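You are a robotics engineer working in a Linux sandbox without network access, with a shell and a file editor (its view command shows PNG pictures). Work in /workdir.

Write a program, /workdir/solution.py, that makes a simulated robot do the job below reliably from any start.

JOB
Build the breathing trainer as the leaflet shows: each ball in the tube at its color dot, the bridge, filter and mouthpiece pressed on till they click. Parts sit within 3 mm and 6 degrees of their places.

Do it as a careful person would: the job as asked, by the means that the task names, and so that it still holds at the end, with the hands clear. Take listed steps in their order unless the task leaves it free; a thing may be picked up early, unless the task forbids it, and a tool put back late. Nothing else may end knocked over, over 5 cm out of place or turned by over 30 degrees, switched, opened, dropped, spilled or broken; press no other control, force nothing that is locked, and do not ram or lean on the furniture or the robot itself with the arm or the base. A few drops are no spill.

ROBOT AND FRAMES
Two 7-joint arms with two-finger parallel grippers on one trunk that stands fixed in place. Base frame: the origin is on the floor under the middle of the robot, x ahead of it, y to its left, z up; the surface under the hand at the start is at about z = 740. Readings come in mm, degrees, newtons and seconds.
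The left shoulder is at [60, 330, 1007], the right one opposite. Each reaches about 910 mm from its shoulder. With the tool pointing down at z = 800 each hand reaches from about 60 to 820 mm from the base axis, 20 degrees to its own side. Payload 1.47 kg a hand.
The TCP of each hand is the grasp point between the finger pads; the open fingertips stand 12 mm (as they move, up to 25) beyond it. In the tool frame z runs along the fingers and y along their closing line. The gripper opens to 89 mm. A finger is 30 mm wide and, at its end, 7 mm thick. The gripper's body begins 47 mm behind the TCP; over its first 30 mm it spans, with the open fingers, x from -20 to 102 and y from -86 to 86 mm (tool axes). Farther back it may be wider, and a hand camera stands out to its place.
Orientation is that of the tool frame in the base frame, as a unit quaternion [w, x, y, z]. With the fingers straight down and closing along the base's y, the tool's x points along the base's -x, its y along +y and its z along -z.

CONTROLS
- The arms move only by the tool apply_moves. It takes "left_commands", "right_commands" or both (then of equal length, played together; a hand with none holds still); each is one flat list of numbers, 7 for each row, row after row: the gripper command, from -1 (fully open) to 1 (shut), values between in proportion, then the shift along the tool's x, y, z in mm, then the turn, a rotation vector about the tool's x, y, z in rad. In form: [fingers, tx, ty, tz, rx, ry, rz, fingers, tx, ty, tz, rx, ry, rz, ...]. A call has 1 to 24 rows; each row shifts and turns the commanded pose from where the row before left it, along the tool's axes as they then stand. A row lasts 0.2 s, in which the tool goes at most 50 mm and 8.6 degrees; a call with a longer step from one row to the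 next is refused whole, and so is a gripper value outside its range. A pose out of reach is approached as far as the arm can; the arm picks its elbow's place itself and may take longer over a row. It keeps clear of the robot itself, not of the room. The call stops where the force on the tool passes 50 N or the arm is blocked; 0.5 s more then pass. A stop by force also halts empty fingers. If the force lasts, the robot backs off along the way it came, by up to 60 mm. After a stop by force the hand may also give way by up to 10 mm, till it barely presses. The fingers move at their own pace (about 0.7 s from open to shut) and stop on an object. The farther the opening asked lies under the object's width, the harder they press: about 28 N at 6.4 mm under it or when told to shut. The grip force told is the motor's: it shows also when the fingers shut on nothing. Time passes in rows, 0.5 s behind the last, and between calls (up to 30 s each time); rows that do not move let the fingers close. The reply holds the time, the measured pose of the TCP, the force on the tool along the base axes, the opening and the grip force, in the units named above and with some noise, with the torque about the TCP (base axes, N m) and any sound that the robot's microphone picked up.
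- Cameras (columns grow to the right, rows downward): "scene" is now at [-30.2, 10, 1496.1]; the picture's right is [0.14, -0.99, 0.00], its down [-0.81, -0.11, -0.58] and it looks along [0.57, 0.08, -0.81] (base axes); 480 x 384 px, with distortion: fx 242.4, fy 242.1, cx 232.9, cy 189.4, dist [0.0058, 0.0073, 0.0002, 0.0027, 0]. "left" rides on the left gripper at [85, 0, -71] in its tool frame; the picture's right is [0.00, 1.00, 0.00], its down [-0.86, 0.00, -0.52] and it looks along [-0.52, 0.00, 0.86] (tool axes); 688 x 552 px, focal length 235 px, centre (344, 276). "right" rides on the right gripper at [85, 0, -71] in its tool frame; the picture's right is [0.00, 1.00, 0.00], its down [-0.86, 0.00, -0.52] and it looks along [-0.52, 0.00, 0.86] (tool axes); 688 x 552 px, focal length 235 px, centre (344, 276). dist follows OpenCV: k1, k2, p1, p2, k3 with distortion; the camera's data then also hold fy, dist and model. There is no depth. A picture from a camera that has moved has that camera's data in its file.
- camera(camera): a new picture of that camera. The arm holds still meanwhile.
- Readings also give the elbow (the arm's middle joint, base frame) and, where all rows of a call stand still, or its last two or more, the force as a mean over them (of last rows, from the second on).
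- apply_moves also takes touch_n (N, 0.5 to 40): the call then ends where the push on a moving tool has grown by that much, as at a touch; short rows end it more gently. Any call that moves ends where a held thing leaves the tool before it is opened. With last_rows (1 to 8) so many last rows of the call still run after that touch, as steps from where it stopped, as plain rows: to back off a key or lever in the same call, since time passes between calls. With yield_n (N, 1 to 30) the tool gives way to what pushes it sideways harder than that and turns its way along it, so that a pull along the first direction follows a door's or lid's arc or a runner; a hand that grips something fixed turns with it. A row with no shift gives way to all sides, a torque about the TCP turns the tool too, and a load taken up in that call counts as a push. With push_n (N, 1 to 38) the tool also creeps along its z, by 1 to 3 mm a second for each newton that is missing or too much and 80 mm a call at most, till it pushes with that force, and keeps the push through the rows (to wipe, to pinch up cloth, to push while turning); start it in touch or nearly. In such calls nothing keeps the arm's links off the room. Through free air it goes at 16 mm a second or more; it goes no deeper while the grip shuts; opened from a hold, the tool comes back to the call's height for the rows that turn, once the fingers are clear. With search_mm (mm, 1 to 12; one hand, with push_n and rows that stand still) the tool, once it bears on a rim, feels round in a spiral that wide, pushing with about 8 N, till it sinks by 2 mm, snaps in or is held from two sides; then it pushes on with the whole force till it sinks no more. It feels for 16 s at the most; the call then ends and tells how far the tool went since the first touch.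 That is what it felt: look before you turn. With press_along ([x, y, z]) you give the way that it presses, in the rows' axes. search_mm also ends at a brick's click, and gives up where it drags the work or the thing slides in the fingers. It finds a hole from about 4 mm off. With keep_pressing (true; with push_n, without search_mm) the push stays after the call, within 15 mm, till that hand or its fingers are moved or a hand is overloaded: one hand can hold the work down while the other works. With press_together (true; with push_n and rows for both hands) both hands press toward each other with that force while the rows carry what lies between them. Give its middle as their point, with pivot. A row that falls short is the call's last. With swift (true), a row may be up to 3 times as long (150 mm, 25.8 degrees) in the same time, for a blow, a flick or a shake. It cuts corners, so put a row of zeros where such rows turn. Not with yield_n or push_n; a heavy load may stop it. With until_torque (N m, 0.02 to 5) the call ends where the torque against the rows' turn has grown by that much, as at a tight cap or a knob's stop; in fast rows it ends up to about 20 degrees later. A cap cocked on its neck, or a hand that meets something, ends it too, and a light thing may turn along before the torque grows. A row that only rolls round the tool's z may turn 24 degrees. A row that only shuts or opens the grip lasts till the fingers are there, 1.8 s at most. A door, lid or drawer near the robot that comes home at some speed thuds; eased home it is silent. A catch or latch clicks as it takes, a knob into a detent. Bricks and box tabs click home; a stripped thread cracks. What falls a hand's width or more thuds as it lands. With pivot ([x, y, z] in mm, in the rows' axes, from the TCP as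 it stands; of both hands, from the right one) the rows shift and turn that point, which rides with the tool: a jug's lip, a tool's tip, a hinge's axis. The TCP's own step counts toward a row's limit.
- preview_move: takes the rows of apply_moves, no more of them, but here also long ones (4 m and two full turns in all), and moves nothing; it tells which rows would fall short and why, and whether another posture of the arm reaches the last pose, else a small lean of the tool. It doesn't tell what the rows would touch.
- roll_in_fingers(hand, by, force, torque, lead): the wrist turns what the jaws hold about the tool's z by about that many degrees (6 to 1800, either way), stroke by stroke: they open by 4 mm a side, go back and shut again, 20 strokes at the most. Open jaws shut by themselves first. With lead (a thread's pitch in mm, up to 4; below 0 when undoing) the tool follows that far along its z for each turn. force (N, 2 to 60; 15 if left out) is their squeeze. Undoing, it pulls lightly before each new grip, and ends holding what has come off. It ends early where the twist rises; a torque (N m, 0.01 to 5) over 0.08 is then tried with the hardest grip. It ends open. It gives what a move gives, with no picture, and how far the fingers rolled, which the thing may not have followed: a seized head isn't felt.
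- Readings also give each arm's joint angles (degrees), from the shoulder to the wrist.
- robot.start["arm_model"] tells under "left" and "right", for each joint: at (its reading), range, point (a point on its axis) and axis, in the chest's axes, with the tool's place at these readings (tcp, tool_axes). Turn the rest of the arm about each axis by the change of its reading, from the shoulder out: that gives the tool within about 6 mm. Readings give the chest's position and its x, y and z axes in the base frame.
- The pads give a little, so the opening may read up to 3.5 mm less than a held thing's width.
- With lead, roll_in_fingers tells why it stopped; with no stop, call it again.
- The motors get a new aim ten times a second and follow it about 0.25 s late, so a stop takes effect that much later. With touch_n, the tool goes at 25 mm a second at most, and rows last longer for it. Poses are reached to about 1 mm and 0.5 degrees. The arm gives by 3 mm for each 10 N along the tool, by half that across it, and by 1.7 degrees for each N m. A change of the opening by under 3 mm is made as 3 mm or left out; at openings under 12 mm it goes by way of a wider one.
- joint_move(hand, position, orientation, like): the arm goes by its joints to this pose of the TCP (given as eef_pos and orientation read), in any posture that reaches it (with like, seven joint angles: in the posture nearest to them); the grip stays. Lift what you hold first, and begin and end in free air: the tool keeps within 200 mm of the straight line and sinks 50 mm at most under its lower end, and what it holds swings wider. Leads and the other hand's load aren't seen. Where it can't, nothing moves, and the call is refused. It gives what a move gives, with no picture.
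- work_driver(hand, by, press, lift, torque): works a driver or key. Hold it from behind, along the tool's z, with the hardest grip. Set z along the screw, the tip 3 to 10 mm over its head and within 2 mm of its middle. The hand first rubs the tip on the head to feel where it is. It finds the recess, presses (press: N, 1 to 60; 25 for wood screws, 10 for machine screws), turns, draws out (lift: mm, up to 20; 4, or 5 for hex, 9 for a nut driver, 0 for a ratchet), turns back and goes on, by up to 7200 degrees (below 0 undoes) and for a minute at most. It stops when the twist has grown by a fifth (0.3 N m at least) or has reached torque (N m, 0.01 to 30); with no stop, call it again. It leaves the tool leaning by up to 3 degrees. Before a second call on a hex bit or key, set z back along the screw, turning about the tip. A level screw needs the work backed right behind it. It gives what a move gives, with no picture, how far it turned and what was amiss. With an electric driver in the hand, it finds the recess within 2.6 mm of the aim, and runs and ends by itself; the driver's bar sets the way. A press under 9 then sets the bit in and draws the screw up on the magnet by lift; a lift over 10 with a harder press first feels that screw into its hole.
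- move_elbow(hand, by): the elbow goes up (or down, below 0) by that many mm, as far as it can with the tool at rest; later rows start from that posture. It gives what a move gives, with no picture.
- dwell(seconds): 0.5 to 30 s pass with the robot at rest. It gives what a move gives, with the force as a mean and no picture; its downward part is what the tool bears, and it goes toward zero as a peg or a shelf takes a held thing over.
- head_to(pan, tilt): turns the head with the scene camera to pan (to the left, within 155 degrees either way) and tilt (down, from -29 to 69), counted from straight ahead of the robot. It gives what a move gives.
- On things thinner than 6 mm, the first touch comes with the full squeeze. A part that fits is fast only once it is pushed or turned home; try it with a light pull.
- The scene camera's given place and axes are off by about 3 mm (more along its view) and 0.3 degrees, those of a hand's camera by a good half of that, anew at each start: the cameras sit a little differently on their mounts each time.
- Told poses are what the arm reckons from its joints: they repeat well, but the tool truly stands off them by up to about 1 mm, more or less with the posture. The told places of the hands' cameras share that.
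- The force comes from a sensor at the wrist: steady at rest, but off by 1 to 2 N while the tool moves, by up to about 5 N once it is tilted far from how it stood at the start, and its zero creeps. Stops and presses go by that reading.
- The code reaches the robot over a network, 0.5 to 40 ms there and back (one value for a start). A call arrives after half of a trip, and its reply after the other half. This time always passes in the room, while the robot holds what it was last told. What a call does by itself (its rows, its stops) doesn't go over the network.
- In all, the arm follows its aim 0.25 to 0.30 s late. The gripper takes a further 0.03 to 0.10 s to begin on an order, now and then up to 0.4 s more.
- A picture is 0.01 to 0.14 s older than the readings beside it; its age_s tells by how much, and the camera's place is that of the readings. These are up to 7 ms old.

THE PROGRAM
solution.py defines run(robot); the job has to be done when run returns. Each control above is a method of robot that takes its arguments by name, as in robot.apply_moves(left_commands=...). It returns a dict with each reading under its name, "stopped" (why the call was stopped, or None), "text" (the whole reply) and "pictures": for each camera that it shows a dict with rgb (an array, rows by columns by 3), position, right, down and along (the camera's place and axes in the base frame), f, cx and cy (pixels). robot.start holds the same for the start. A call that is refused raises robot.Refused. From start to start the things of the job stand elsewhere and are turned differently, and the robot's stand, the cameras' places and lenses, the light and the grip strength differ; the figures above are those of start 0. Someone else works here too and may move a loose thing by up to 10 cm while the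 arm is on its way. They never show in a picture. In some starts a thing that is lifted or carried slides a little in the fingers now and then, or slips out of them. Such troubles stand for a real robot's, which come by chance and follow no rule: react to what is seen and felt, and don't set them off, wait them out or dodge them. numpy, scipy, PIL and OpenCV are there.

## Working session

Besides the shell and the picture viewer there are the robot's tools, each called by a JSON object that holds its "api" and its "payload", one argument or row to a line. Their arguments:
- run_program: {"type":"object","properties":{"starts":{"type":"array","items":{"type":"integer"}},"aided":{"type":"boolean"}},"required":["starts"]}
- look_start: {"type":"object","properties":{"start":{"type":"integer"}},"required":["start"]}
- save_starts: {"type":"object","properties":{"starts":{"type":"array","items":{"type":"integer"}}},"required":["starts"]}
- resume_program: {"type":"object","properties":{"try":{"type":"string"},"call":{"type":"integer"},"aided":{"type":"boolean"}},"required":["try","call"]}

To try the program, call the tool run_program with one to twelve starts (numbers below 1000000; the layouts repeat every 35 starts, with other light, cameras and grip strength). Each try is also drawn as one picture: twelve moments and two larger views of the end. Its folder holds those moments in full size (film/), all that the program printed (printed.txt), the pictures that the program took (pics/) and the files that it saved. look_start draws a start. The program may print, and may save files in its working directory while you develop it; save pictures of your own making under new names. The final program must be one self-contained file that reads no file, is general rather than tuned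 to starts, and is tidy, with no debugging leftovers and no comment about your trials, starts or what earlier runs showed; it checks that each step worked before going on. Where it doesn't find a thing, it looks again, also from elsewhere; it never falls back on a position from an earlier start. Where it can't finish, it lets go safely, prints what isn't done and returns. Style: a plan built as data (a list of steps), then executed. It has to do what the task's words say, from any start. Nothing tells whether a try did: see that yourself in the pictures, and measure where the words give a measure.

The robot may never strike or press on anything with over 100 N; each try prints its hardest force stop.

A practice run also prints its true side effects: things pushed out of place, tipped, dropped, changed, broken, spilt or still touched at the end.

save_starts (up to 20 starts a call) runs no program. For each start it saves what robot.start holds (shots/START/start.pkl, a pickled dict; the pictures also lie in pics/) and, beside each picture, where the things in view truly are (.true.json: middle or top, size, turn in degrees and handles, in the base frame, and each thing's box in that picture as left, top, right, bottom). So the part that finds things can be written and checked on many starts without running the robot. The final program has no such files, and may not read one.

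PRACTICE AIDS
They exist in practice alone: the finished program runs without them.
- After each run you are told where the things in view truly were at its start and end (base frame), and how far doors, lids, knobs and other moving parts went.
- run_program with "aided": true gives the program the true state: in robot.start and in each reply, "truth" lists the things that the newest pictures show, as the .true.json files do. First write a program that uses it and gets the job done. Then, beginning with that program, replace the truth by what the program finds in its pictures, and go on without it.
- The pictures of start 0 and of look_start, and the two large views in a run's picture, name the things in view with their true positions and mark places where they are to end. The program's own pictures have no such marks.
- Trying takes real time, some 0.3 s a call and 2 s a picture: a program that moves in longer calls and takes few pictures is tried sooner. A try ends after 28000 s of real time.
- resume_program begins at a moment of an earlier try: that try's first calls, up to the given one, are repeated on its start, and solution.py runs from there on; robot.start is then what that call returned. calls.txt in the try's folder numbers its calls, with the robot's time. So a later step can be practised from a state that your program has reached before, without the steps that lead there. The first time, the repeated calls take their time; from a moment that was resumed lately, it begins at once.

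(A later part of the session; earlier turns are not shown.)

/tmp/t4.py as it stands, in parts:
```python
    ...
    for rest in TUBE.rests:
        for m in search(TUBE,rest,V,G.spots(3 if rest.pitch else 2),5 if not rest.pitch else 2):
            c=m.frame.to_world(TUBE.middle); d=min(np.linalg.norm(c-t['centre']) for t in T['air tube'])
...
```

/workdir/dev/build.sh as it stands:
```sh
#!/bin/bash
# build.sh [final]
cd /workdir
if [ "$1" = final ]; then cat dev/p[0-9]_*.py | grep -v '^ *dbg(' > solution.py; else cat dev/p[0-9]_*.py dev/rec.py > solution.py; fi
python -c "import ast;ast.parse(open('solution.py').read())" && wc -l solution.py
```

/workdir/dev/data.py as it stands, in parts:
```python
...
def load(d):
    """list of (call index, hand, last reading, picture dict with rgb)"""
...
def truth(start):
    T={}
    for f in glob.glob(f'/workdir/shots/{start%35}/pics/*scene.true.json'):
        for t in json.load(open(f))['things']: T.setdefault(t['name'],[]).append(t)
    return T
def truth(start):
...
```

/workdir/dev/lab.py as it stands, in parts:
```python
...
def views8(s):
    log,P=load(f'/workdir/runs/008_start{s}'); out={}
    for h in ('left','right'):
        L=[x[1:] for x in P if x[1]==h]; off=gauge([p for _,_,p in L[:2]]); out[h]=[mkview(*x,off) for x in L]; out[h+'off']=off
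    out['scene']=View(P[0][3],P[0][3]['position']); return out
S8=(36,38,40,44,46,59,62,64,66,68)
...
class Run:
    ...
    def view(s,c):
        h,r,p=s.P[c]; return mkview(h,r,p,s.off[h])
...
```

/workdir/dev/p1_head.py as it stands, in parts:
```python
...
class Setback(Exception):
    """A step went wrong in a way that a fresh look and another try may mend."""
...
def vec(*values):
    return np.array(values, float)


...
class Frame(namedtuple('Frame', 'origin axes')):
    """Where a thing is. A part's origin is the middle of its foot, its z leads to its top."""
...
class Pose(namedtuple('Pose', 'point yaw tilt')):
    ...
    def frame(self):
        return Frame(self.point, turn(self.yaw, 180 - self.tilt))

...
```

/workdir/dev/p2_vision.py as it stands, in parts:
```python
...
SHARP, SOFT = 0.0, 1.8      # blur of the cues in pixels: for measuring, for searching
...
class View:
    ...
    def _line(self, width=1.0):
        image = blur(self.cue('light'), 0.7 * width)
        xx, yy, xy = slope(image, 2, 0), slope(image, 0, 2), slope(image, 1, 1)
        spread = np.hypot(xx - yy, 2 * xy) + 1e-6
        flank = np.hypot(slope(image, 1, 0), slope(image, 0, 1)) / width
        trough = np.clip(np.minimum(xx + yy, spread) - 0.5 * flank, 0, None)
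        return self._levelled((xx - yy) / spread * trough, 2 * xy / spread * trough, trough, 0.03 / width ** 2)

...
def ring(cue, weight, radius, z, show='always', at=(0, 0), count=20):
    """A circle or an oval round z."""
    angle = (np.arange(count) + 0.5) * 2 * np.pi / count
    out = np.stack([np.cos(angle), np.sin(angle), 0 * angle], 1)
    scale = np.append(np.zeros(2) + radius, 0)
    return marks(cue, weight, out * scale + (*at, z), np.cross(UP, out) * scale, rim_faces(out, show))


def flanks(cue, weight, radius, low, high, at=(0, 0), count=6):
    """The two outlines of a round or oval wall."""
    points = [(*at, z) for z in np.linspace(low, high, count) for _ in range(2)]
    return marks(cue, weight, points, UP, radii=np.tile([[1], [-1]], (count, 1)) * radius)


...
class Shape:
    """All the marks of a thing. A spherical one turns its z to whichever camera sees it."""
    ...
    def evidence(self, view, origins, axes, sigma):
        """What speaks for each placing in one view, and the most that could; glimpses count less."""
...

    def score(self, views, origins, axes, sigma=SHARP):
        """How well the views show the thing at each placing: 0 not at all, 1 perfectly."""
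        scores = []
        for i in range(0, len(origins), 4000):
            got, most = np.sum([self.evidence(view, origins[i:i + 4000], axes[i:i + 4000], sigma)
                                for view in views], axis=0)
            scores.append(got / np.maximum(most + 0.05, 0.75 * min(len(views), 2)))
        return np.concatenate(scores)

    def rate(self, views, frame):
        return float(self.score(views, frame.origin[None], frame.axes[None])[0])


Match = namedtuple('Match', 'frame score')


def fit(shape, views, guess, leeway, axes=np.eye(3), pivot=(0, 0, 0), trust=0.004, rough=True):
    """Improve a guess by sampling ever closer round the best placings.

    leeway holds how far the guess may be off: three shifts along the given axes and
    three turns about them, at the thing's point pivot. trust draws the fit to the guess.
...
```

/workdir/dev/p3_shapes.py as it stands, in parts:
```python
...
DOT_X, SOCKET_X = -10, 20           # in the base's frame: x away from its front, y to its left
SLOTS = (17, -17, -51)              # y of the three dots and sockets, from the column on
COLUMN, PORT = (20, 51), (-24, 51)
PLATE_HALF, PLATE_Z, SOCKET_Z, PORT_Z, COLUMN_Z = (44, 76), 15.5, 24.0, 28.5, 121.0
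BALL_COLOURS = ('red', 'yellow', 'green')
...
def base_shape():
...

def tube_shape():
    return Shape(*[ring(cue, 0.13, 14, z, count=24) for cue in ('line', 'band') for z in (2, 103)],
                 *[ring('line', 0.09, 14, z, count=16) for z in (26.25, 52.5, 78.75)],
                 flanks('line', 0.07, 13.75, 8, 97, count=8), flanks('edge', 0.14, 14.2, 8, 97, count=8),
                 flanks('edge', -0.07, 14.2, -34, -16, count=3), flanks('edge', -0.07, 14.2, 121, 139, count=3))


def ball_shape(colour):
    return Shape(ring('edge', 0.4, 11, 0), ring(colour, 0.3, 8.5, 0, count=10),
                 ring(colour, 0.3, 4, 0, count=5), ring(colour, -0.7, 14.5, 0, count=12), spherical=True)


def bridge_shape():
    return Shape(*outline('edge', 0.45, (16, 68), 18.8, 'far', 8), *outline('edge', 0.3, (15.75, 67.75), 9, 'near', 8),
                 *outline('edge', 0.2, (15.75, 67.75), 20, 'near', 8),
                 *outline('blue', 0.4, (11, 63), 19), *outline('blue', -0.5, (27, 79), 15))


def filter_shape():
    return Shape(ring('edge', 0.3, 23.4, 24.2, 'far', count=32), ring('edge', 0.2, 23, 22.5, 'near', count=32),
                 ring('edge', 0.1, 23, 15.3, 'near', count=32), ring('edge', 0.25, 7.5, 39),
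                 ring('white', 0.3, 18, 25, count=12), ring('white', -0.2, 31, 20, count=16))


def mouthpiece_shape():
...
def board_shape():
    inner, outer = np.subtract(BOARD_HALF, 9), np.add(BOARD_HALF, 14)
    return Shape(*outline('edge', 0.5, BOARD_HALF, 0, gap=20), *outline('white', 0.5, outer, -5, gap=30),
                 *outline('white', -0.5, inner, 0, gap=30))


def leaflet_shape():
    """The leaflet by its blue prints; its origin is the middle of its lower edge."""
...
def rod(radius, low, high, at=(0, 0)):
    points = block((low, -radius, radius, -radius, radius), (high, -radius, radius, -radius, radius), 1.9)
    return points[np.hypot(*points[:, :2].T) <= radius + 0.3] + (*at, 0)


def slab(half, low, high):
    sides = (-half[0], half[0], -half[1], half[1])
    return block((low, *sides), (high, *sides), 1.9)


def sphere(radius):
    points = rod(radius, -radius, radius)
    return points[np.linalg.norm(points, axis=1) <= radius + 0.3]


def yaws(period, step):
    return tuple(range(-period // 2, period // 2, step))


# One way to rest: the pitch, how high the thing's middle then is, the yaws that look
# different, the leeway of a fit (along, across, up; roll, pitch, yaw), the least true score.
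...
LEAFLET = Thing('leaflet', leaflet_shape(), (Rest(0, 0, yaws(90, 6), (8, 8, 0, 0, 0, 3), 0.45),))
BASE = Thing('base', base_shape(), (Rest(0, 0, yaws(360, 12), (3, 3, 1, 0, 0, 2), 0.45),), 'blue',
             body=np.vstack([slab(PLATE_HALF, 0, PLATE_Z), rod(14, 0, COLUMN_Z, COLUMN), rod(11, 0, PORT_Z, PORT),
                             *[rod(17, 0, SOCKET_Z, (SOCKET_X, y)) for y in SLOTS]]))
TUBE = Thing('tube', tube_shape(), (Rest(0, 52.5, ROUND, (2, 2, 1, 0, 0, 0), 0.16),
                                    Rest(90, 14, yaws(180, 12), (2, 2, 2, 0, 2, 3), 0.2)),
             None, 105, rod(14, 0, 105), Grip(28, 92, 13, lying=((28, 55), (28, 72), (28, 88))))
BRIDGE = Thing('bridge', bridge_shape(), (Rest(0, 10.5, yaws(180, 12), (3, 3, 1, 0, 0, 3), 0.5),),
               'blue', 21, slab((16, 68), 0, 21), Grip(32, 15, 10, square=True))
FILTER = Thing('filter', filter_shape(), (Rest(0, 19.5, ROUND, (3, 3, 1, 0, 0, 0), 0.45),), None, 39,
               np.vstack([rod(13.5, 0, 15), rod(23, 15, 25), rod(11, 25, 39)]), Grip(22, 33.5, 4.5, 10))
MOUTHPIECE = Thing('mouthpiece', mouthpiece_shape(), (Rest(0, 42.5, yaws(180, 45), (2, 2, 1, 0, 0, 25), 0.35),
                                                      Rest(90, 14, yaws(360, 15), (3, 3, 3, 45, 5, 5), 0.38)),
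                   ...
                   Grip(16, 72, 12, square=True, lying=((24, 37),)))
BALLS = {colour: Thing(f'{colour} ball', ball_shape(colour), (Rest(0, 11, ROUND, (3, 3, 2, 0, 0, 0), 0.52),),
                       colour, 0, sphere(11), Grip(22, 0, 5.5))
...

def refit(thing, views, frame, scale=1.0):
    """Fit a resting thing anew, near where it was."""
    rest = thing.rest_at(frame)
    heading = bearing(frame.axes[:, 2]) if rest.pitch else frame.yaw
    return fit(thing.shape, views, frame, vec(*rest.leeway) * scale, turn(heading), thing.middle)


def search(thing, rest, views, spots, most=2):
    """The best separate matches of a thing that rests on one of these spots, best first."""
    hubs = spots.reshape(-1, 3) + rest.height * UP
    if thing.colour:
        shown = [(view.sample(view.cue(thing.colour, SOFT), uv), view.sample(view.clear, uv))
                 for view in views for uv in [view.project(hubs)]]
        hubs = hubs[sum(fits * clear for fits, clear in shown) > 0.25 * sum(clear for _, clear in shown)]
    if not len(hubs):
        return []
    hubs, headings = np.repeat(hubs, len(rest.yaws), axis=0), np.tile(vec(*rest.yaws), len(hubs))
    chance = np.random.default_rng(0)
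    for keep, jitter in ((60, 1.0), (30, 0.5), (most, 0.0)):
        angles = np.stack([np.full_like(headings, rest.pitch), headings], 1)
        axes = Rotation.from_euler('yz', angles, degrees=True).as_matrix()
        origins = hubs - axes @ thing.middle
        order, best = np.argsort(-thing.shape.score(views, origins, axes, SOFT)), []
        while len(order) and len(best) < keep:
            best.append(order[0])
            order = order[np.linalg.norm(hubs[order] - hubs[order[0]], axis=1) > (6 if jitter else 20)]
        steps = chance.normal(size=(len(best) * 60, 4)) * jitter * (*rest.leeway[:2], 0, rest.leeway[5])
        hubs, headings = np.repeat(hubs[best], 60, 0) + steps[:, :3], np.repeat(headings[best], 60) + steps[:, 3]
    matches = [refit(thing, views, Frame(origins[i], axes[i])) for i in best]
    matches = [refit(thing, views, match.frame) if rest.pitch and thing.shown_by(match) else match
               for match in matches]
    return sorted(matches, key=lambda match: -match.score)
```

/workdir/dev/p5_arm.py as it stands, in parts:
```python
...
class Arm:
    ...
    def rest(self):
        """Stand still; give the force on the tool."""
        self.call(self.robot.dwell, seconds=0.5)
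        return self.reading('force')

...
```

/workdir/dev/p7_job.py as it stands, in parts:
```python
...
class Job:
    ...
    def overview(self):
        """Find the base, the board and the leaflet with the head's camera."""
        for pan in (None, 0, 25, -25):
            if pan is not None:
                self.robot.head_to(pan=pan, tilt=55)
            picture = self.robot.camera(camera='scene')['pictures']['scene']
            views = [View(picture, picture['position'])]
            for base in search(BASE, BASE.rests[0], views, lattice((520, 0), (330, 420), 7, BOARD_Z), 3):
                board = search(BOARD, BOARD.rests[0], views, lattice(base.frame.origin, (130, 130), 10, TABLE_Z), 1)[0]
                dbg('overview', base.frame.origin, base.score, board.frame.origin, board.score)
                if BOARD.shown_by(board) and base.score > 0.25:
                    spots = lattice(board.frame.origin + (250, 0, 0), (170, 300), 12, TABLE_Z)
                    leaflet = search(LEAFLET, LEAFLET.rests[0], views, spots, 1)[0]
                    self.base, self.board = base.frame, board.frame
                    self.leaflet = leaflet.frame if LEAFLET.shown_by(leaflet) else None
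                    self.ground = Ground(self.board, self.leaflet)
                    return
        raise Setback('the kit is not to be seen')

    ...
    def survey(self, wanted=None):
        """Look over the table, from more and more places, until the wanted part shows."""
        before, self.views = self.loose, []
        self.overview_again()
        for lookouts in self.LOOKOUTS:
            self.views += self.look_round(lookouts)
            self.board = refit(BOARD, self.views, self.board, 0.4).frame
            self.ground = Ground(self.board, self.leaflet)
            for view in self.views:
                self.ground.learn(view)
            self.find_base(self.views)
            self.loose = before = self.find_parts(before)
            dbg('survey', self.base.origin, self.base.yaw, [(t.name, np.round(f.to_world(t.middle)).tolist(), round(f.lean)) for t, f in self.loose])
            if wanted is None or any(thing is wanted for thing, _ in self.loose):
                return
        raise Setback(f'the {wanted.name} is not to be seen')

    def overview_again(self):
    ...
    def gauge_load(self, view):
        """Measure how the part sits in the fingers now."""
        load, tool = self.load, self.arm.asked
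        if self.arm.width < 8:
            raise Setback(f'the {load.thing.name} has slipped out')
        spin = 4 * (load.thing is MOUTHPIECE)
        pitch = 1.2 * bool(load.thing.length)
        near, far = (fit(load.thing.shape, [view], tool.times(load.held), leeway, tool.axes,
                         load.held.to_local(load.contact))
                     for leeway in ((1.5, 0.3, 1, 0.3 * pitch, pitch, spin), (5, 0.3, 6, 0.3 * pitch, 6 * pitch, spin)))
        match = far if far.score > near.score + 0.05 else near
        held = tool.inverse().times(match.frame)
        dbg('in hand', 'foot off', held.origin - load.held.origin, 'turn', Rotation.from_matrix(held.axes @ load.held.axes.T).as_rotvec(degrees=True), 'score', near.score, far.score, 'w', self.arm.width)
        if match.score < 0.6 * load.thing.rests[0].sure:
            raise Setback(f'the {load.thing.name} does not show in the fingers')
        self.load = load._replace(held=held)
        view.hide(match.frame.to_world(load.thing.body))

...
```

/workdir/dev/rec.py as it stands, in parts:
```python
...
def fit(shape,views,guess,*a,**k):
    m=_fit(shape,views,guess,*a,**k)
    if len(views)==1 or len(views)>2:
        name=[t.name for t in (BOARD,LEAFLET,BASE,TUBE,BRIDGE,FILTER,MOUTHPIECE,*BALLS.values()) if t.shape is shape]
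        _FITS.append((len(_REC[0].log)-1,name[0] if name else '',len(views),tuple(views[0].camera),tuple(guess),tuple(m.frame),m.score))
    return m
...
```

```bash
cd /workdir && cat > /tmp/t5.py <<'E'
from lab import *
C=pickle.load(open('/tmp/tubecands.pkl','rb'))
def _fine(self): 
    return self._line(1.0)
G={}
for cue in ('line','band','edge'):
    for z,r in ((0.3,14),(2,14),(4,14),(26.25,14),(52.5,14),(78.75,14),(101,14),(103,14),(104.7,14),(104.7,12.5),(0.3,12.5)):
        for side in ('near','far'): G[cue,z,r,side]=Shape(ring(cue,2,r,z,side,count=24))
    for r in (12.5,13,13.5,14,14.5): G[cue,'fl',r,'']=Shape(flanks(cue,1,r,8,97,count=8))
def sets():
    R=Run('010'); yield 72,[R.view(c) for c in list(R.P)[2:6]]
    for s in S8:
        V=views8(s); yield s,V['left'][:2]+V['right'][:2]
X=[];Y=[]
for s,V in sets():
    T=truth(s); b=np.array(T['trainer base'][0]['centre'][:2])+COLUMN
    for s2,t,p,f in C:
        f=Frame(*f)
        if s2!=s or p or np.linalg.norm(f.origin[:2]-b)<10: continue
        for v in V:
            e=TUBE.shape.evidence(v,f.origin[None],f.axes[None],0)[:,0]
            if e[1]<0.9: continue
            g=np.linspace(-1.6,1.6,5); sh=np.array([(a,b_,0) for a in g for b_ in g])@v.camera.axes.T
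            k=TUBE.shape.evidence(v,f.origin+sh,np.tile(f.axes,(25,1,1)),0)[0].argmax(); o=f.origin+sh[k]
            X.append([ (lambda e:e[0]/max(e[1],1e-3))(S.evidence(v,o[None],f.axes[None],0)[:,0]) for S in G.values()]); Y.append(t)
X=np.array(X);Y=np.array(Y); print(Y.sum(),(~Y).sum())
for k,x in zip(G,X.T): print(k,'%.2f±%.2f  %.2f±%.2f'%(x[Y].mean(),x[Y].std(),x[~Y].mean(),x[~Y].std()))
E
dev/py /tmp/t5.py
```

```text
61 28
('line', 0.3, 14, 'near') 0.29±0.14  0.31±0.24
('line', 0.3, 14, 'far') 0.09±0.05  0.10±0.11
('line', 2, 14, 'near') 0.35±0.13  0.27±0.17
('line', 2, 14, 'far') 0.16±0.09  0.08±0.10
('line', 4, 14, 'near') 0.31±0.11  0.19±0.11
('line', 4, 14, 'far') 0.18±0.08  0.05±0.06
('line', 26.25, 14, 'near') 0.11±0.08  0.08±0.13
('line', 26.25, 14, 'far') 0.07±0.05  0.18±0.21
('line', 52.5, 14, 'near') 0.13±0.07  0.03±0.05
('line', 52.5, 14, 'far') 0.07±0.07  0.03±0.09
('line', 78.75, 14, 'near') 0.16±0.10  0.13±0.16
('line', 78.75, 14, 'far') 0.10±0.06  0.02±0.04
('line', 101, 14, 'near') 0.28±0.11  0.08±0.08
('line', 101, 14, 'far') 0.14±0.07  0.03±0.05
('line', 103, 14, 'near') 0.39±0.15  0.07±0.08
('line', 103, 14, 'far') 0.37±0.16  0.03±0.05
('line', 104.7, 14, 'near') 0.19±0.09  0.02±0.05
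('line', 104.7, 14, 'far') 0.21±0.11  0.02±0.04
('line', 104.7, 12.5, 'near') 0.02±0.02  -0.00±0.06
('line', 104.7, 12.5, 'far') 0.20±0.17  0.03±0.05
('line', 0.3, 12.5, 'near') 0.17±0.14  0.30±0.18
('line', 0.3, 12.5, 'far') 0.04±0.07  0.08±0.11
('line', 'fl', 12.5, '') 0.10±0.09  0.06±0.04
('line', 'fl', 13, '') 0.12±0.09  0.06±0.05
('line', 'fl', 13.5, '') 0.13±0.12  0.06±0.05
('line', 'fl', 14, '') 0.10±0.09  0.06±0.05
('line', 'fl', 14.5, '') 0.06±0.06  0.06±0.04
('band', 0.3, 14, 'near') 0.33±0.20  0.37±0.20
('band', 0.3, 14, 'far') 0.25±0.16  0.17±0.20
('band', 2, 14, 'near') 0.38±0.19  0.49±0.22
('band', 2, 14, 'far') 0.29±0.16  0.20±0.22
('band', 4, 14, 'near') 0.41±0.17  0.52±0.25
('band', 4, 14, 'far') 0.28±0.15  0.20±0.21
('band', 26.25, 14, 'near') 0.14±0.18  0.07±0.13
('band', 26.25, 14, 'far') 0.08±0.07  0.13±0.17
('band', 52.5, 14, 'near') 0.08±0.10  0.01±0.04
('band', 52.5, 14, 'far') 0.07±0.08  0.02±0.06
('band', 78.75, 14, 'near') 0.14±0.12  0.10±0.14
('band', 78.75, 14, 'far') 0.12±0.08  0.01±0.07
('band', 101, 14, 'near') 0.37±0.15  0.04±0.10
('band', 101, 14, 'far') 0.22±0.15  0.05±0.10
('band', 103, 14, 'near') 0.41±0.18  0.09±0.09
('band', 103, 14, 'far') 0.36±0.21  0.05±0.09
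('band', 104.7, 14, 'near') 0.23±0.10  0.09±0.10
('band', 104.7, 14, 'far') 0.22±0.13  0.04±0.08
('band', 104.7, 12.5, 'near') 0.05±0.04  0.09±0.10
('band', 104.7, 12.5, 'far') 0.34±0.25  0.05±0.09
('band', 0.3, 12.5, 'near') 0.36±0.19  0.48±0.24
('band', 0.3, 12.5, 'far') 0.12±0.09  0.10±0.10
('band', 'fl', 12.5, '') 0.29±0.15  0.09±0.06
('band', 'fl', 13, '') 0.23±0.16  0.10±0.08
('band', 'fl', 13.5, '') 0.16±0.16  0.09±0.09
('band', 'fl', 14, '') 0.11±0.13  0.09±0.08
('band', 'fl', 14.5, '') 0.08±0.10  0.08±0.07
('edge', 0.3, 14, 'near') 0.31±0.14  0.08±0.06
('edge', 0.3, 14, 'far') 0.12±0.08  0.04±0.06
('edge', 2, 14, 'near') 0.23±0.10  0.04±0.05
('edge', 2, 14, 'far') 0.11±0.08  0.04±0.06
('edge', 4, 14, 'near') 0.20±0.11  0.05±0.06
('edge', 4, 14, 'far') 0.12±0.09  0.05±0.09
('edge', 26.25, 14, 'near') 0.13±0.10  0.21±0.14
('edge', 26.25, 14, 'far') 0.12±0.06  0.05±0.06
('edge', 52.5, 14, 'near') 0.14±0.09  0.12±0.15
('edge', 52.5, 14, 'far') 0.13±0.06  0.09±0.15
('edge', 78.75, 14, 'near') 0.18±0.07  0.13±0.13
('edge', 78.75, 14, 'far') 0.13±0.07  0.12±0.10
('edge', 101, 14, 'near') 0.25±0.12  0.14±0.14
('edge', 101, 14, 'far') 0.31±0.10  0.08±0.12
('edge', 103, 14, 'near') 0.23±0.08  0.02±0.08
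('edge', 103, 14, 'far') 0.25±0.09  0.06±0.11
('edge', 104.7, 14, 'near') 0.38±0.11  -0.02±0.13
('edge', 104.7, 14, 'far') 0.44±0.16  0.04±0.07
('edge', 104.7, 12.5, 'near') 0.15±0.10  -0.05±0.15
('edge', 104.7, 12.5, 'far') 0.20±0.06  0.05±0.11
('edge', 0.3, 12.5, 'near') 0.18±0.11  0.07±0.08
('edge', 0.3, 12.5, 'far') 0.13±0.09  0.10±0.17
('edge', 'fl', 12.5, '') 0.19±0.09  0.12±0.10
('edge', 'fl', 13, '') 0.26±0.12  0.14±0.10
('edge', 'fl', 13.5, '') 0.36±0.14  0.16±0.10
('edge', 'fl', 14, '') 0.43±0.13  0.18±0.11
('edge', 'fl', 14.5, '') 0.40±0.09  0.18±0.11
```

```bash
cd /workdir && python - <<'E'
p='dev/p3_shapes.py';s=open(p).read()
a=s.index("def tube_shape():"); b=s.index("def ball_shape")
s=s[:a]+'''def tube_shape():
    return Shape(ring('line', 0.1, 14, 2, count=24), ring('edge', 0.12, 14, 0.3, count=24),
                 ring('line', 0.14, 14, 103, count=24), ring('edge', 0.18, 14, 104.7, count=24),
                 ring('band', 0.1, 14, 103, count=16), flanks('band', 0.07, 12.5, 8, 97, count=8),
                 *[ring('line', 0.05, 14, z, count=12) for z in (26.25, 52.5, 78.75)],
                 flanks('edge', 0.22, 14.15, 8, 97, count=8),
                 flanks('edge', -0.08, 14.2, -34, -16, count=3), flanks('edge', -0.08, 14.2, 121, 139, count=3))


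'''+s[b:]
s=s.replace("""    return Shape(ring('edge', 0.3, 23.4, 24.2, 'far', count=32), ring('edge', 0.2, 23, 22.5, 'near', count=32),
""","""    return Shape(ring('edge', 0.3, 23.4, 24.2, 'far', count=32), ring('edge', 0.1, 23, 22.2, 'near', count=32),
                 ring('line', 0.15, 23.2, 20, 'near', count=32),
""")
# fixed heights
s=s.replace("(3, 3, 1, 0, 0, 2), 0.45","(3, 3, 0, 0, 0, 2), 0.45").replace("(2, 2, 1, 0, 0, 0), 0.16","(2, 2, 0, 0, 0, 0), 0.17").replace("(3, 3, 1, 0, 0, 3), 0.5","(3, 3, 0, 0, 0, 3), 0.5").replace("(3, 3, 1, 0, 0, 0), 0.45","(3, 3, 0, 0, 0, 0), 0.45").replace("(2, 2, 1, 0, 0, 25)","(2, 2, 0, 0, 0, 25)").replace("(3, 3, 2, 0, 0, 0), 0.52","(3, 3, 0, 0, 0, 0), 0.52")
open(p,'w').write(s)
E
sed -i 's/for m in search(TUBE,rest,V,G.spots(3 if rest.pitch else 2),5 if not rest.pitch else 2):/for m in search(TUBE,rest,V,G.spots(3 if rest.pitch else 2),5 if not rest.pitch else 2):/' /tmp/t4.py; dev/py /tmp/t4.py
```

```text
72 T:0.31/0.31 T:0.29/0.33 T:0.17/0.26 f:0.14/0.14 f:0.11/0.12 fL:0.14/0.15 fL:0.14/0.15
36 T:0.37/0.38 T:0.33/0.33 T:0.24/0.25 f:0.13/0.13 f:0.12/0.12 fL:0.19/0.21 fL:0.18/0.19
38 T:0.35/0.37 T:0.27/0.27 T:0.25/0.26 f:0.12/0.13 f:0.1/0.11 fL:0.24/0.32 fL:0.24/0.29
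40 T:0.35/0.35 T:0.28/0.28 T:0.26/0.26 f:0.13/0.13 f:0.12/0.13 fL:0.18/0.19 fL:0.14/0.15
44 T:0.36/0.43 T:0.26/0.28 T:0.23/0.25 f:0.12/0.13 f:0.12/0.13 fL:0.27/0.28 fL:0.13/0.17
46 T:0.35/0.35 T:0.3/0.31 T:0.23/0.23 f:0.13/0.13 f:0.13/0.13 fL:0.23/0.33 fL:0.22/0.29
59 T:0.31/0.31 T:0.24/0.26 f:0.12/0.13 f:0.1/0.10 f:0.1/0.10 TL:0.37/0.41 fL:0.23/0.33
62 T:0.29/0.29 T:0.23/0.23 f:0.13/0.15 f:0.12/0.14 f:0.12/0.13 fL:0.3/0.31 fL:0.29/0.29
64 T:0.32/0.37 T:0.28/0.29 T:0.27/0.29 f:0.14/0.15 f:0.13/0.13 fL:0.32/0.33 fL:0.32/0.32
66 T:0.32/0.32 T:0.3/0.30 f:0.13/0.14 f:0.12/0.14 f:0.12/0.12 TL:0.38/0.38 fL:0.27/0.29
68 T:0.35/0.43 T:0.26/0.27 T:0.22/0.22 f:0.14/0.15 f:0.11/0.12 fL:0.26/0.34 fL:0.25/0.33
```

```bash
cd /workdir && python - <<'E'
p='dev/p2_vision.py';s=open(p).read()
a=s.index("    def score(self"); b=s.index("Match = ")
s=s[:a]+'''    def score(self, views, origins, axes, sigma=SHARP):
        """How well the views show the thing at each placing: 0 not at all, 1 perfectly."""
        return np.concatenate([
            self.verdict([self.evidence(view, origins[i:i + 4000], axes[i:i + 4000], sigma) for view in views])
            for i in range(0, len(origins), 4000)])

    def rate(self, views, frame):
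        """The score of one placing, allowing for the views to disagree a little."""
        slack = np.array(list(product(np.linspace(-1.6, 1.6, 5), repeat=2)))
        axes = np.tile(frame.axes, (len(slack), 1, 1))
        tables = [self.evidence(view, frame.origin + slack @ view.camera.axes.T[:2], axes, SHARP) for view in views]
        return float(self.verdict([table[:, table[0].argmax()] for table in tables]))

    @staticmethod
    def verdict(evidence):
        got, most = np.sum(evidence, axis=0)
        return got / np.maximum(most + 0.05, 0.75 * min(len(evidence), 2))


'''+s[b:]
open(p,'w').write(s)

p='dev/p3_shapes.py';s=open(p).read()
s=s.replace('''def ball_shape''','''def lying_tube_shape():
    return Shape(*[ring(cue, 0.13, 14, z, count=24) for cue in ('line', 'band') for z in (2, 103)],
                 *[ring('line', 0.09, 14, z, count=16) for z in (26.25, 52.5, 78.75)],
                 flanks('line', 0.07, 13.75, 8, 97, count=8), flanks('edge', 0.14, 14.2, 8, 97, count=8),
                 flanks('edge', -0.07, 14.2, -34, -16, count=3), flanks('edge', -0.07, 14.2, 121, 139, count=3))


def ball_shape''',1)
a=s.index("# One way to rest"); b=s.index("def refit")
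s=s[:a]+'''# One way to rest: the looks and the pitch, how high the thing's middle then is, the yaws that
# look different, the leeway of a fit (along, across, up; roll, pitch, yaw), the least true score.
Rest = namedtuple('Rest', 'shape pitch height yaws leeway sure')
ROUND = (0,)

# How the fingers take an upright thing: its width there, the height of that place on it, how
# far from the fingertips it lies, the tool's tilt, and whether they must close along the
# thing's x. A lying one they take at one of the places (width, distance from its foot).
Grip = namedtuple('Grip', 'width height bite tilt square lying', defaults=(0, False, ()))


@dataclass(frozen=True, eq=False)
class Thing:
    name: str
    rests: tuple            # the upright one first
    colour: str = None      # what its middle looks like
    length: float = 0
    body: np.ndarray = None
    grip: Grip = None

    @property
    def shape(self):
        return self.rests[0].shape

    @property
    def middle(self):
        return vec(0, 0, self.length / 2)

    def rest_at(self, frame):
        return min(self.rests, key=lambda rest: abs(rest.pitch - frame.lean))

    def shown_by(self, match):
        return match.score > self.rest_at(match.frame).sure


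BOARD = Thing('board', (Rest(board_shape(), 0, 9, yaws(40, 4), (8, 8, 0, 0, 0, 2), 0.3),))
LEAFLET = Thing('leaflet', (Rest(leaflet_shape(), 0, 0, yaws(90, 6), (8, 8, 0, 0, 0, 3), 0.45),))
BASE = Thing('base', (Rest(base_shape(), 0, 0, yaws(360, 12), (3, 3, 0, 0, 0, 2), 0.45),), 'blue',
             body=np.vstack([slab(PLATE_HALF, 0, PLATE_Z), rod(14, 0, COLUMN_Z, COLUMN), rod(11, 0, PORT_Z, PORT),
                             *[rod(17, 0, SOCKET_Z, (SOCKET_X, y)) for y in SLOTS]]))
TUBE = Thing('tube', (Rest(tube_shape(), 0, 52.5, ROUND, (2, 2, 0, 0, 0, 0), 0.18),
                      Rest(lying_tube_shape(), 90, 14, yaws(180, 12), (2, 2, 2, 0, 2, 3), 0.22)),
             None, 105, rod(14, 0, 105), Grip(28, 92, 13, lying=((28, 55), (28, 72), (28, 88))))
BRIDGE = Thing('bridge', (Rest(bridge_shape(), 0, 10.5, yaws(180, 12), (3, 3, 0, 0, 0, 3), 0.5),),
               'blue', 21, slab((16, 68), 0, 21), Grip(32, 15, 10, square=True))
FILTER = Thing('filter', (Rest(filter_shape(), 0, 19.5, ROUND, (3, 3, 0, 0, 0, 0), 0.45),), None, 39,
               np.vstack([rod(13.5, 0, 15), rod(23, 15, 25), rod(11, 25, 39)]), Grip(22, 33.5, 4.5, 10))
MOUTHPIECE = Thing('mouthpiece', (Rest(mouthpiece_shape(), 0, 42.5, yaws(180, 45), (2, 2, 0, 0, 0, 25), 0.35),
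                                  Rest(mouthpiece_shape(), 90, 14, yaws(360, 15), (3, 3, 3, 45, 5, 5), 0.38)),
                   'teal', 85, np.vstack([rod(13.5, 0, 17), rod(12, 17, 85)]),
                   Grip(16, 72, 12, square=True, lying=((24, 37),)))
BALLS = {colour: Thing(f'{colour} ball', (Rest(ball_shape(colour), 0, 11, ROUND, (3, 3, 0, 0, 0, 0), 0.52),),
                       colour, 0, sphere(11), Grip(22, 0, 5.5))
         for colour in BALL_COLOURS}


'''+s[b:]
s=s.replace("return fit(thing.shape, views, frame, vec(*rest.leeway)","return fit(rest.shape, views, frame, vec(*rest.leeway)").replace("np.argsort(-thing.shape.score(","np.argsort(-rest.shape.score(")
open(p,'w').write(s)

p='dev/p7_job.py';s=open(p).read()
s=s.replace("""            if wanted is None or any(thing is wanted for thing, _ in self.loose):
                return
        raise Setback(f'the {wanted.name} is not to be seen')
""","""            if not self.missing():
                return
        if wanted and not any(thing is wanted for thing, _ in self.loose):
            raise Setback(f'the {wanted.name} is not to be seen')

    def missing(self):
        needed = Counter(step.thing for step in self.plan if step not in self.done)
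        return needed - Counter(thing for thing, _ in self.loose)
""")
s=s.replace("""for leeway in ((1.5, 0.3, 1, 0.3 * pitch, pitch, spin), (5, 0.3, 6, 0.3 * pitch, 6 * pitch, spin)))
        match = far if far.score > near.score + 0.05 else near""","""for leeway in ((1.5, 0.3, 0.2, 0.3 * pitch, pitch, spin), (0.6, 0.3, 6, 0.3 * pitch, 3 * pitch, spin)))
        match = far if far.score > near.score + 0.07 else near""")
s=s.replace("if match.score < 0.6 * load.thing.rests[0].sure:","if match.score < 0.4 * load.thing.rests[0].sure:")
s=s.replace("base.score > 0.25","base.score > 0.22")
open(p,'w').write(s)
p='dev/rec.py';s=open(p).read()
s=s.replace("if t.shape is shape]","if any(r.shape is shape for r in t.rests)]")
open(p,'w').write(s)
E
dev/build.sh
```

```text
1436 solution.py
```

{"api": "run_program", "payload": {
  "starts": [72,73]
}}

```text
start 72: the program ran to its end; ended at 407 s after 353 calls; force stops 0; side effects: none; picture: runs/011_start72/film.png
truly, at the start (base frame, mm): air tube middle [534.0, 66.0, 801.0], turned -135.0 degrees; float ball middle [337.0, -203.0, 760.0], turned 123.0 degrees; air tube middle [470.0, 190.0, 801.0], turned -90.0 degrees; float ball middle [326.0, 166.0, 760.0], turned -104.0 degrees; air tube middle [430.0, 83.0, 801.0], turned 88.0 degrees; float ball middle [291.0, -112.0, 751.0], turned 63.0 degrees; top bridge middle [351.0, 36.0, 759.0], turned -100.0 degrees; air filter middle [410.0, -160.0, 768.0], turned -166.0 degrees; hose mouthpiece middle [533.0, -205.0, 762.0], turned 110.0 degrees; trainer base middle [458.0, -30.0, 809.0], turned -90.0 degrees; trainer kit board middle [440.0, -30.0, 750.0], turned -90.0 degrees; breathing trainer leaflet middle [778.0, 75.0, 873.0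], turned -97.0 degrees
truly, at the end (base frame, mm): air tube middle [480.0, -49.0, 817.0], turned -107.0 degrees; float ball middle [480.0, -15.0, 776.0], turned 150.0 degrees; air tube middle [479.0, -83.0, 818.0], turned -76.0 degrees; float ball middle [479.0, -49.0, 776.0], turned -139.0 degrees; air tube middle [481.0, -15.0, 818.0], turned 114.0 degrees; float ball middle [479.0, -84.0, 776.0], turned 63.0 degrees; top bridge middle [480.0, -32.0, 873.0], turned -90.0 degrees; air filter middle [437.0, 20.0, 785.0], turned -107.0 degrees; hose mouthpiece middle [664.0, -146.0, 752.0], turned -140.0 degrees; day cup middle [510.0, -424.0, 755.0], turned -90.0 degrees; day cup middle [510.0, -497.0, 755.0], turned -90.0 degrees; day cup middle [580.0, -403.0, 755.0], turned -90.0 degrees; day cup middle [580.0, -475.0, 755.0], turned -90.0 degrees; day cup middle [510.0, -570.0, 755.0], turned -90.0 degrees; day cup middle [580.0, -547.0, 755.0], turned -90.0 degrees; timer battery middle [660.0, -417.0, 769.0], turned -90.0 degrees
mouthpiece on the filter: no way to take the mouthpiece
mouthpiece on the filter: no way to take the mouthpiece
mouthpiece on the filter: no way to take the mouthpiece
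mouthpiece on the filter: no way to take the mouthpiece
mouthpiece on the filter: no way to take the mouthpiece
not done: mouthpiece on the filter

start 73: the program ran to its end; ended at 541 s after 464 calls; force stops 0; side effects: none; picture: runs/011_start73/film.png
truly, at the start (base frame, mm): air tube middle [529.0, 156.0, 801.0], turned -138.0 degrees; float ball middle [336.0, -169.0, 760.0], turned -144.0 degrees; air tube middle [470.0, 240.0, 801.0], turned -90.0 degrees; float ball middle [365.0, 255.0, 760.0], turned -81.0 degrees; air tube middle [425.0, 170.0, 801.0], turned -90.0 degrees; float ball middle [310.0, -16.0, 760.0], turned -87.0 degrees; top bridge middle [355.0, 40.0, 759.0], turned -90.0 degrees; air filter middle [455.0, -120.0, 768.0], turned -90.0 degrees; hose mouthpiece middle [510.0, -190.0, 791.0], turned -90.0 degrees; trainer base middle [458.0, 20.0, 809.0], turned -90.0 degrees; trainer kit board middle [440.0, 20.0, 750.0], turned -90.0 degrees; breathing trainer leaflet middle [806.0, -2.0, 873.0], turned -75.0 degrees; day cup middle [580.0, -353.0, 755.0], turned -90.0 degrees; day cup middle [510.0, -374.0, 755.0], turned -90.0 degrees; timer battery middle [660.0, -367.0, 769.0], turned -90.0 degrees
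truly, at the end (base frame, mm): air tube middle [480.0, 36.0, 817.0], turned -125.0 degrees; float ball middle [479.0, 36.0, 776.0], turned -133.0 degrees; air tube middle [478.0, -32.0, 818.0], turned -75.0 degrees; float ball middle [478.0, 2.0, 776.0], turned 172.0 degrees; air tube middle [479.0, 2.0, 817.0], turned -61.0 degrees; float ball middle [477.0, -31.0, 776.0], turned -88.0 degrees; top bridge middle [479.0, 19.0, 873.0], turned -91.0 degrees; air filter middle [436.0, 71.0, 785.0], turned -76.0 degrees; hose mouthpiece middle [334.0, -11.0, 791.0], turned -28.0 degrees; day cup middle [510.0, -374.0, 755.0], turned -90.0 degrees; day cup middle [510.0, -447.0, 755.0], turned -90.0 degrees; day cup middle [510.0, -520.0, 755.0], turned -90.0 degrees; day cup middle [580.0, -353.0, 755.0], turned -90.0 degrees; day cup middle [580.0, -425.0, 755.0], turned -90.0 degrees; day cup middle [580.0, -497.0, 755.0], turned -90.0 degrees; timer battery middle [660.0, -367.0, 769.0], turned -90.0 degrees
mouthpiece on the filter: the base is not to be seen
mouthpiece on the filter: the base is not to be seen
mouthpiece on the filter: the base is not to be seen
mouthpiece on the filter: the base is not to be seen
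mouthpiece on the filter: the base is not to be seen
not done: mouthpiece on the filter
```

```bash
cd /workdir; cut -c1-170 runs/011_start72/dbg.txt | grep -v -e travel -e press -e '  found' -e grasp -e survey| head -70; echo;  cut -c1-170 runs/011_start73/dbg.txt | grep -v -e travel -e press -e '  found' -e grasp -e survey | head -80; tail -1 runs/011_start7?/dbg.txt
```

```text
[3] overview [456.62 -30.22 749.  ] 0.29 [436.41 -29.65 749.  ] 0.6
[12] lens left [ 0.96 -0.52  1.04]
[23] lens right [ 1.35 -1.91  0.58]
[23] base [458.84 -30.92 749.  ] -0.15 0.7
[29] hover tube [430.16  82.55 801.5 ] 0.0 0.0 shift 2.29 score 0.32
[33] closed 28.2 [-0.06 -0.75 -0.56] [-0.1 -0.4  0.3]
[38] in hand foot off [-1.51  0.08 -0.08] turn [-0.05  0.43 -0.  ] score 0.32 0.32 w 27.5
[38] base [457.89 -30.59 749.  ] -0.02 0.79
[42] thread [0. 0. 0.] True short 0.04 off [-0.17  0.08] F [ 0.  -0.3  0.7] 
[49] confirm tube at the red dot [-0.17  0.06  0.5 ] 0.0 0.25 
[53] hover tube [534.24  65.59 801.5 ] 0.0 0.0 shift 0.76 score 0.34
[57] closed 27.2 [ 0.56 -0.19 -0.06] [ 0.1 -0.4  0.5]
[62] in hand foot off [ 0.22  0.48 -0.02] turn [-0.26  0.28 -0.  ] score 0.33 0.33 w 27.2
[62] base [457.81 -30.26 749.  ] 0.03 0.77
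[66] thread [0. 0. 0.] True short 0.45 off [-0.19  0.34] F [-0.1 -0.6  0.2] 
[73] confirm tube at the yellow dot [-0.55 -0.06  0.15] 0.0 0.26 
[77] hover tube [470.21 189.48 801.5 ] 0.0 0.0 shift 0.56 score 0.4
[81] closed 26.9 [0.29 0.32 0.14] [0.2 0.  0.1]
[86] in hand foot off [ 0.03 -0.06  0.07] turn [-0.17 -0.   -0.  ] score 0.35 0.35 w 26.9
[86] base [456.77 -29.82 749.  ] 0.2 0.64
[90] thread [0. 0. 0.] True short 0.77 off [ 0.21 -0.88] F [-0.2 -0.1  0.7] 
[97] confirm tube at the green dot [ 0.7  -0.91  0.15] 0.0 0.25 
[103] hover red ball [ 335.83 -202.33  760.  ] 0.0 0.0 shift 0.73 score 0.8
[107] closed 21.8 [0.57 0.13 0.24] [0.2 0.6 0.2]
[111] in hand foot off [-0.86  0.01 -0.12] turn [ 0. -0. -0.] score 0.71 0.73 w 21.8
[111] base [456.7  -29.11 749.  ] 0.08 0.76
[120] confirm red ball in its tube [ 0.08 -0.38 -0.45] 0.0 0.13 heard: thud
[126] hover yellow ball [326.24 165.98 760.  ] 0.0 0.0 shift 0.52 score 0.75
[130] closed 21.1 [-0.74 -0.78 -1.36] [-0.1 -0.1 -0.4]
[134] in hand foot off [-2.53  0.08  0.04] turn [0. 0. 0.] score 0.49 0.46 w 21.1
[134] base [457.86 -30.17 749.  ] -0.07 0.75
[143] confirm yellow ball in its tube [-0.01 -0.45 -0.52] 0.0 0.26 heard: thud
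[149] hover green ball [ 290.69 -111.72  751.  ] 0.0 0.0 shift 0.22 score 0.74
[153] closed 21.8 [-0.39  0.72 -0.36] [ 0.1  0.6 -0.1]
[157] in hand foot off [-0.73  0.5   0.09] turn [ 0. -0.  0.] score 0.49 0.49 w 21.8
[157] base [456.47 -28.67 749.  ] 0.1 0.75
[166] confirm green ball in its tube [ 1.27 -0.86  1.11] 0.0 0.12 heard: thudheard: thud
[172] hover bridge [352.03  36.44 759.5 ] -10.43 0.0 shift 2.5 score 0.76
[176] closed 32.0 [-0.63 -0.24  0.66] [ 0.2 -0.2  0. ]
[181] in hand foot off [-2.72  0.06  0.01] turn [ 0.   0.2 -0. ] score 0.57 0.54 w 32.0
[181] base [457.5  -31.14 749.  ] -0.12 0.73
[185] thread [0. 0. 0.] True short 6.16 off [0.75 0.59] F [-0.5  1.2 -0.1] 
[187] thread [0.  1.3 0. ] True short 4.56 off [0.35 1.59] F [0.1 0.7 0.7] 
[189] thread [-1.13  0.65  0.  ] True short 6.76 off [-1.25  0.49] F [0.5 0.7 0.8] 
[191] thread [-1.13 -0.65  0.  ] True short 8.16 off [-1.65 -2.01] F [-0.1 -0.7  0.3] 
[193] thread [-0.  -1.3  0. ] True short 8.36 off [ 0.85 -1.21] F [ 0.1 -0.4  1.1] 
[195] thread [ 1.13 -0.65  0.  ] True short 8.36 off [ 0.35 -0.71] F [ 0.3 -0.5  0.6] 
[197] thread [1.13 0.65 0.  ] True short 3.56 off [1.45 1.99] F [0.7 0.7 0. ] 
[219] confirm bridge on the tubes [ 2.96 -1.78  0.62] 0.01 0.62 heard: snap
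[225] hover filter [ 409.76 -159.23  768.5 ] 0.0 0.0 shift 1.17 score 0.74
[229] closed 20.5 [-0.08 -0.95 -1.25] [ 0.3  0.7 -0.2]
[234] in hand foot off [-0.48  0.11 -0.2 ] turn [-0.01 -0.05  0.  ] score 0.19 0.25 w 20.5
[234] base [460.36 -31.7  749.  ] -1.63 0.66
[238] thread [0. 0. 0.] True short 9.63 off [0.02 0.14] F [-0.2  0.   0. ] 
[240] thread [1.3 0.  0. ] True short 10.83 off [ 0.92 -0.26] F [-0.5  0.   0.3] 
[242] thread [0.65 1.13 0.  ] True short 10.43 off [1.02 0.74] F [-0.1 -0.1  0. ] 
[244] thread [-0.65  1.13  0.  ] True short 10.43 off [-0.28  0.94] F [ 0.2 -0.2  0.2] 
[246] thread [-1.3  0.   0. ] True short 10.03 off [-0.88  0.34] F [ 0.3 -0.5  0.5] 
[248] thread [-0.65 -1.13  0.  ] True short 0.33 off [-1.08 -0.86] F [-0.1  0.1  0.8] 
[266] confirm filter on the port [-1.52  0.   -0.51] 0.0 0.7 heard: snap
[266] SETBACK no way to take the mouthpiece
[287] base [460.74 -31.89 749.  ] -0.77 0.55
[287] SETBACK no way to take the mouthpiece
[308] base [460.6  -31.75 749.  ] -0.83 0.55
[308] SETBACK no way to take the mouthpiece
[329] base [460.81 -31.77 749.  ] -1.03 0.56
[329] SETBACK no way to take the mouthpiece
[350] base [460.71 -31.82 749.  ] -0.89 0.56
[350] SETBACK no way to take the mouthpiece
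[353] wall 449.54 cpu 41.11

[3] overview [450.9   18.73 749.  ] 0.31 [430.93  18.56 749.  ] 0.61
[12] lens left [ 0.71 -0.79 -0.73]
[23] lens right [ 3.26  0.53 -0.74]
[23] base [457.41  20.62 749.  ] -0.05 0.77
[29] hover tube [527.83 155.   801.5 ] 0.0 0.0 shift 1.22 score 0.36
[33] closed 28.1 [-0.03 -0.2   0.24] [-0.1  0.1  0.3]
[38] in hand foot off [-0.77  0.08 -0.03] turn [-0.12 -0.46 -0.  ] score 0.32 0.33 w 28.1
[38] base [456.34  19.31 749.  ] -0.25 0.79
[42] thread [0. 0. 0.] True short 0.66 off [ 0.61 -0.58] F [-0.3  0.4  1. ] 
[49] confirm tube at the red dot [ 0.6  -0.62 -0.21] 0.0 0.24 
[53] hover tube [423.7  169.04 801.5 ] 0.0 0.0 shift 0.57 score 0.38
[57] closed 28.1 [ 0.   -0.24  0.64] [ 0.  -0.1  0.1]
[62] in hand foot off [-0.01 -0.26  0.03] turn [ 0.15 -0.11 -0.  ] score 0.34 0.35 w 28.1
[62] base [456.57  19.49 749.  ] -0.14 0.79
[66] thread [0. 0. 0.] True short 1.11 off [ 0.33 -0.33] F [0.  0.  0.2] 
[73] confirm tube at the yellow dot [ 0.65  0.42 -0.35] 0.0 0.26 
[77] hover tube [469.19 238.62 801.5 ] 0.0 0.0 shift 1.41 score 0.43
[81] closed 27.0 [-1.19  0.98 -0.26] [-0.2 -0.1  0. ]
[86] in hand foot off [-0.45 -0.63 -0.14] turn [0.46 0.19 0.  ] score 0.33 0.34 w 27.0
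[86] base [456.35  19.92 749.  ] 0.17 0.72
[90] thread [0. 0. 0.] True short -0.72 off [-0.19 -0.59] F [0.3 0.1 0.6] 
[97] confirm tube at the green dot [-0.4  -0.63 -0.78] 0.0 0.25 
[103] hover red ball [ 336.23 -168.74  760.  ] 0.0 0.0 shift 0.18 score 0.77
[107] closed 21.7 [0.07 0.24 0.64] [-0.1  0.4 -0.2]
[111] in hand foot off [-0.11 -0.41 -0.04] turn [-0. -0. -0.] score 0.68 0.72 w 21.7
[111] base [458.09  19.97 749.  ] -0.1 0.75
[120] confirm red ball in its tube [ 0.66 -0.24  0.26] 0.0 0.13 heard: thud
[126] hover yellow ball [364.49 254.37 760.  ] 0.0 0.0 shift 1.6 score 0.81
[130] closed 21.7 [0.41 0.93 0.24] [0.1 0.  0.2]
[134] in hand foot off [ 0.72  0.12 -0.03] turn [ 0. -0.  0.] score 0.35 0.34 w 21.7
[134] base [456.05  20.33 749.  ] -0.62 0.75
[143] confirm yellow ball in its tube [ 0.5   0.16 -0.54] 0.0 0.19 heard: thud
[149] hover green ball [310.33 -15.51 760.  ] 0.0 0.0 shift 1.75 score 0.76
[153] closed 21.7 [-1.03  0.91 -0.06] [0.5 0.2 0.5]
[157] in hand foot off [-1.44  0.14 -0.07] turn [ 0. -0. -0.] score 0.53 0.56 w 21.7
[157] base [457.92  20.63 749.  ] -0.48 0.75
[166] confirm green ball in its tube [0.44 1.98 0.35] 0.0 0.18 heard: thudheard: thud
[172] hover bridge [354.7   39.41 759.5 ] -0.43 0.0 shift 1.9 score 0.72
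[176] closed 31.9 [-1.   -0.41 -0.04] [-0.1  0.1  0.3]
[181] in hand foot off [-2.42  0.04  0.15] turn [ 0.04 -0.24  0.  ] score 0.46 0.46 w 31.9
[181] base [456.    18.72 749.  ] -0.46 0.75
[185] thread [0. 0. 0.] True short 1.71 off [1.28 1.34] F [0.3 0.6 0.5] 
[202] confirm bridge on the tubes [ 2.    0.93 -1.32] -0.85 0.51 heard: snap
[208] hover filter [ 455.9  -120.54  768.5 ] 0.0 0.0 shift 1.35 score 0.72
[213] hover filter [ 455.59 -119.99  768.5 ] 0.0 0.0 shift 0.63 score 0.74
[217] closed 20.5 [0.24 0.37 0.05] [-0.5  0.4  0. ]
[222] in hand foot off [-0.31 -0.42 -0.18] turn [ 0.36 -0.13  0.  ] score 0.22 0.24 w 20.5
[222] base [460.4   18.11 749.  ] -1.03 0.67
[226] thread [0. 0. 0.] True short 1.17 off [ 0.77 -0.11] F [-0.6  0.2  0.6] 
[249] confirm filter on the port [-0.66  1.14  0.57] 0.0 0.72 heard: snap
[253] hover mouthpiece [ 510.51 -188.27  791.5 ] -0.42 0.0 shift 3.1 score 0.48
[257] closed 16.7 [ 0.39 -0.13  0.41] [0.  0.6 0.3]
[262] in hand foot off [-1.07 -0.12  0.  ] turn [ 0.04 -0.45  1.5 ] score 0.64 0.64 w 16.7
[262] base [472.03 -45.38 749.  ] -144.24 0.35
[262] SETBACK the base is not to be seen
[264] put down [330.79  -9.34 749.  ] -30.0 -0.45 1.12
[267] in hand foot off [0.15 0.08 0.03] turn [0.   0.06 0.61] score 0.58 0.58 w 16.7
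[271] down True [ 0.49 -0.15  0.37] [0.1 0.  0.8]
[294] base [459.21  19.64 749.  ] -1.85 0.6
[300] hover mouthpiece [329.41  -8.93 791.5 ] -115.5 0.0 shift 1.61 score 0.5
[304] closed 16.7 [-0.31 -0.67  0.51] [-0.2  0.3  0.5]
[309] in hand foot off [-1.32  0.19  0.05] turn [-0.18 -0.9   0.67] score 0.61 0.61 w 16.7
[309] base [471.05 -45.92 749.  ] -145.3 0.36
[309] SETBACK the base is not to be seen
[311] put down [333.07  -9.42 749.  ] -30.0 -0.9 1.09
[314] in hand foot off [0.24 0.48 0.04] turn [-0.39  0.02  1.75] score 0.59 0.59 w 16.7
[318] down True [ 0.05 -0.28  0.42] [-0.2 -0.4  0.9]
[341] base [458.86  19.7  749.  ] -1.6 0.61
[347] hover mouthpiece [331.57  -8.82 791.5 ] 53.21 0.0 shift 1.65 score 0.49
[351] closed 16.7 [-0.87  1.32  0.31] [-0.2  0.6  0.1]
[356] in hand foot off [-3.05 -0.4   0.03] turn [ 0.34 -0.52  0.41] score 0.63 0.62 w 16.7
[356] base [449.84  21.93 749.  ] 33.37 0.38
[356] SETBACK the base is not to be seen
[358] put down [ 454.14 -129.13  749.  ] -60.0 -0.52 1.93
[361] in hand foot off [0.07 0.34 0.05] turn [-0.12  0.07 -0.03] score 0.63 0.65 w 16.7
[365] down True [-0.03  0.4   0.11] [-0.1 -0.2  0.2]
[388] base [458.66  19.7  749.  ] -1.34 0.61
[394] hover mouthpiece [ 452.83 -127.06  791.5 ] 32.5 0.0 shift 2.76 score 0.47
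[398] closed 16.7 [-0.03  1.26 -0.09] [0.2 0.1 0.3]
[403] in hand foot off [-3.39 -0.4  -0.04] turn [ 0.28 -0.68  2.26] score 0.63 0.62 w 16.7tail: option used in invalid context -- 1
```

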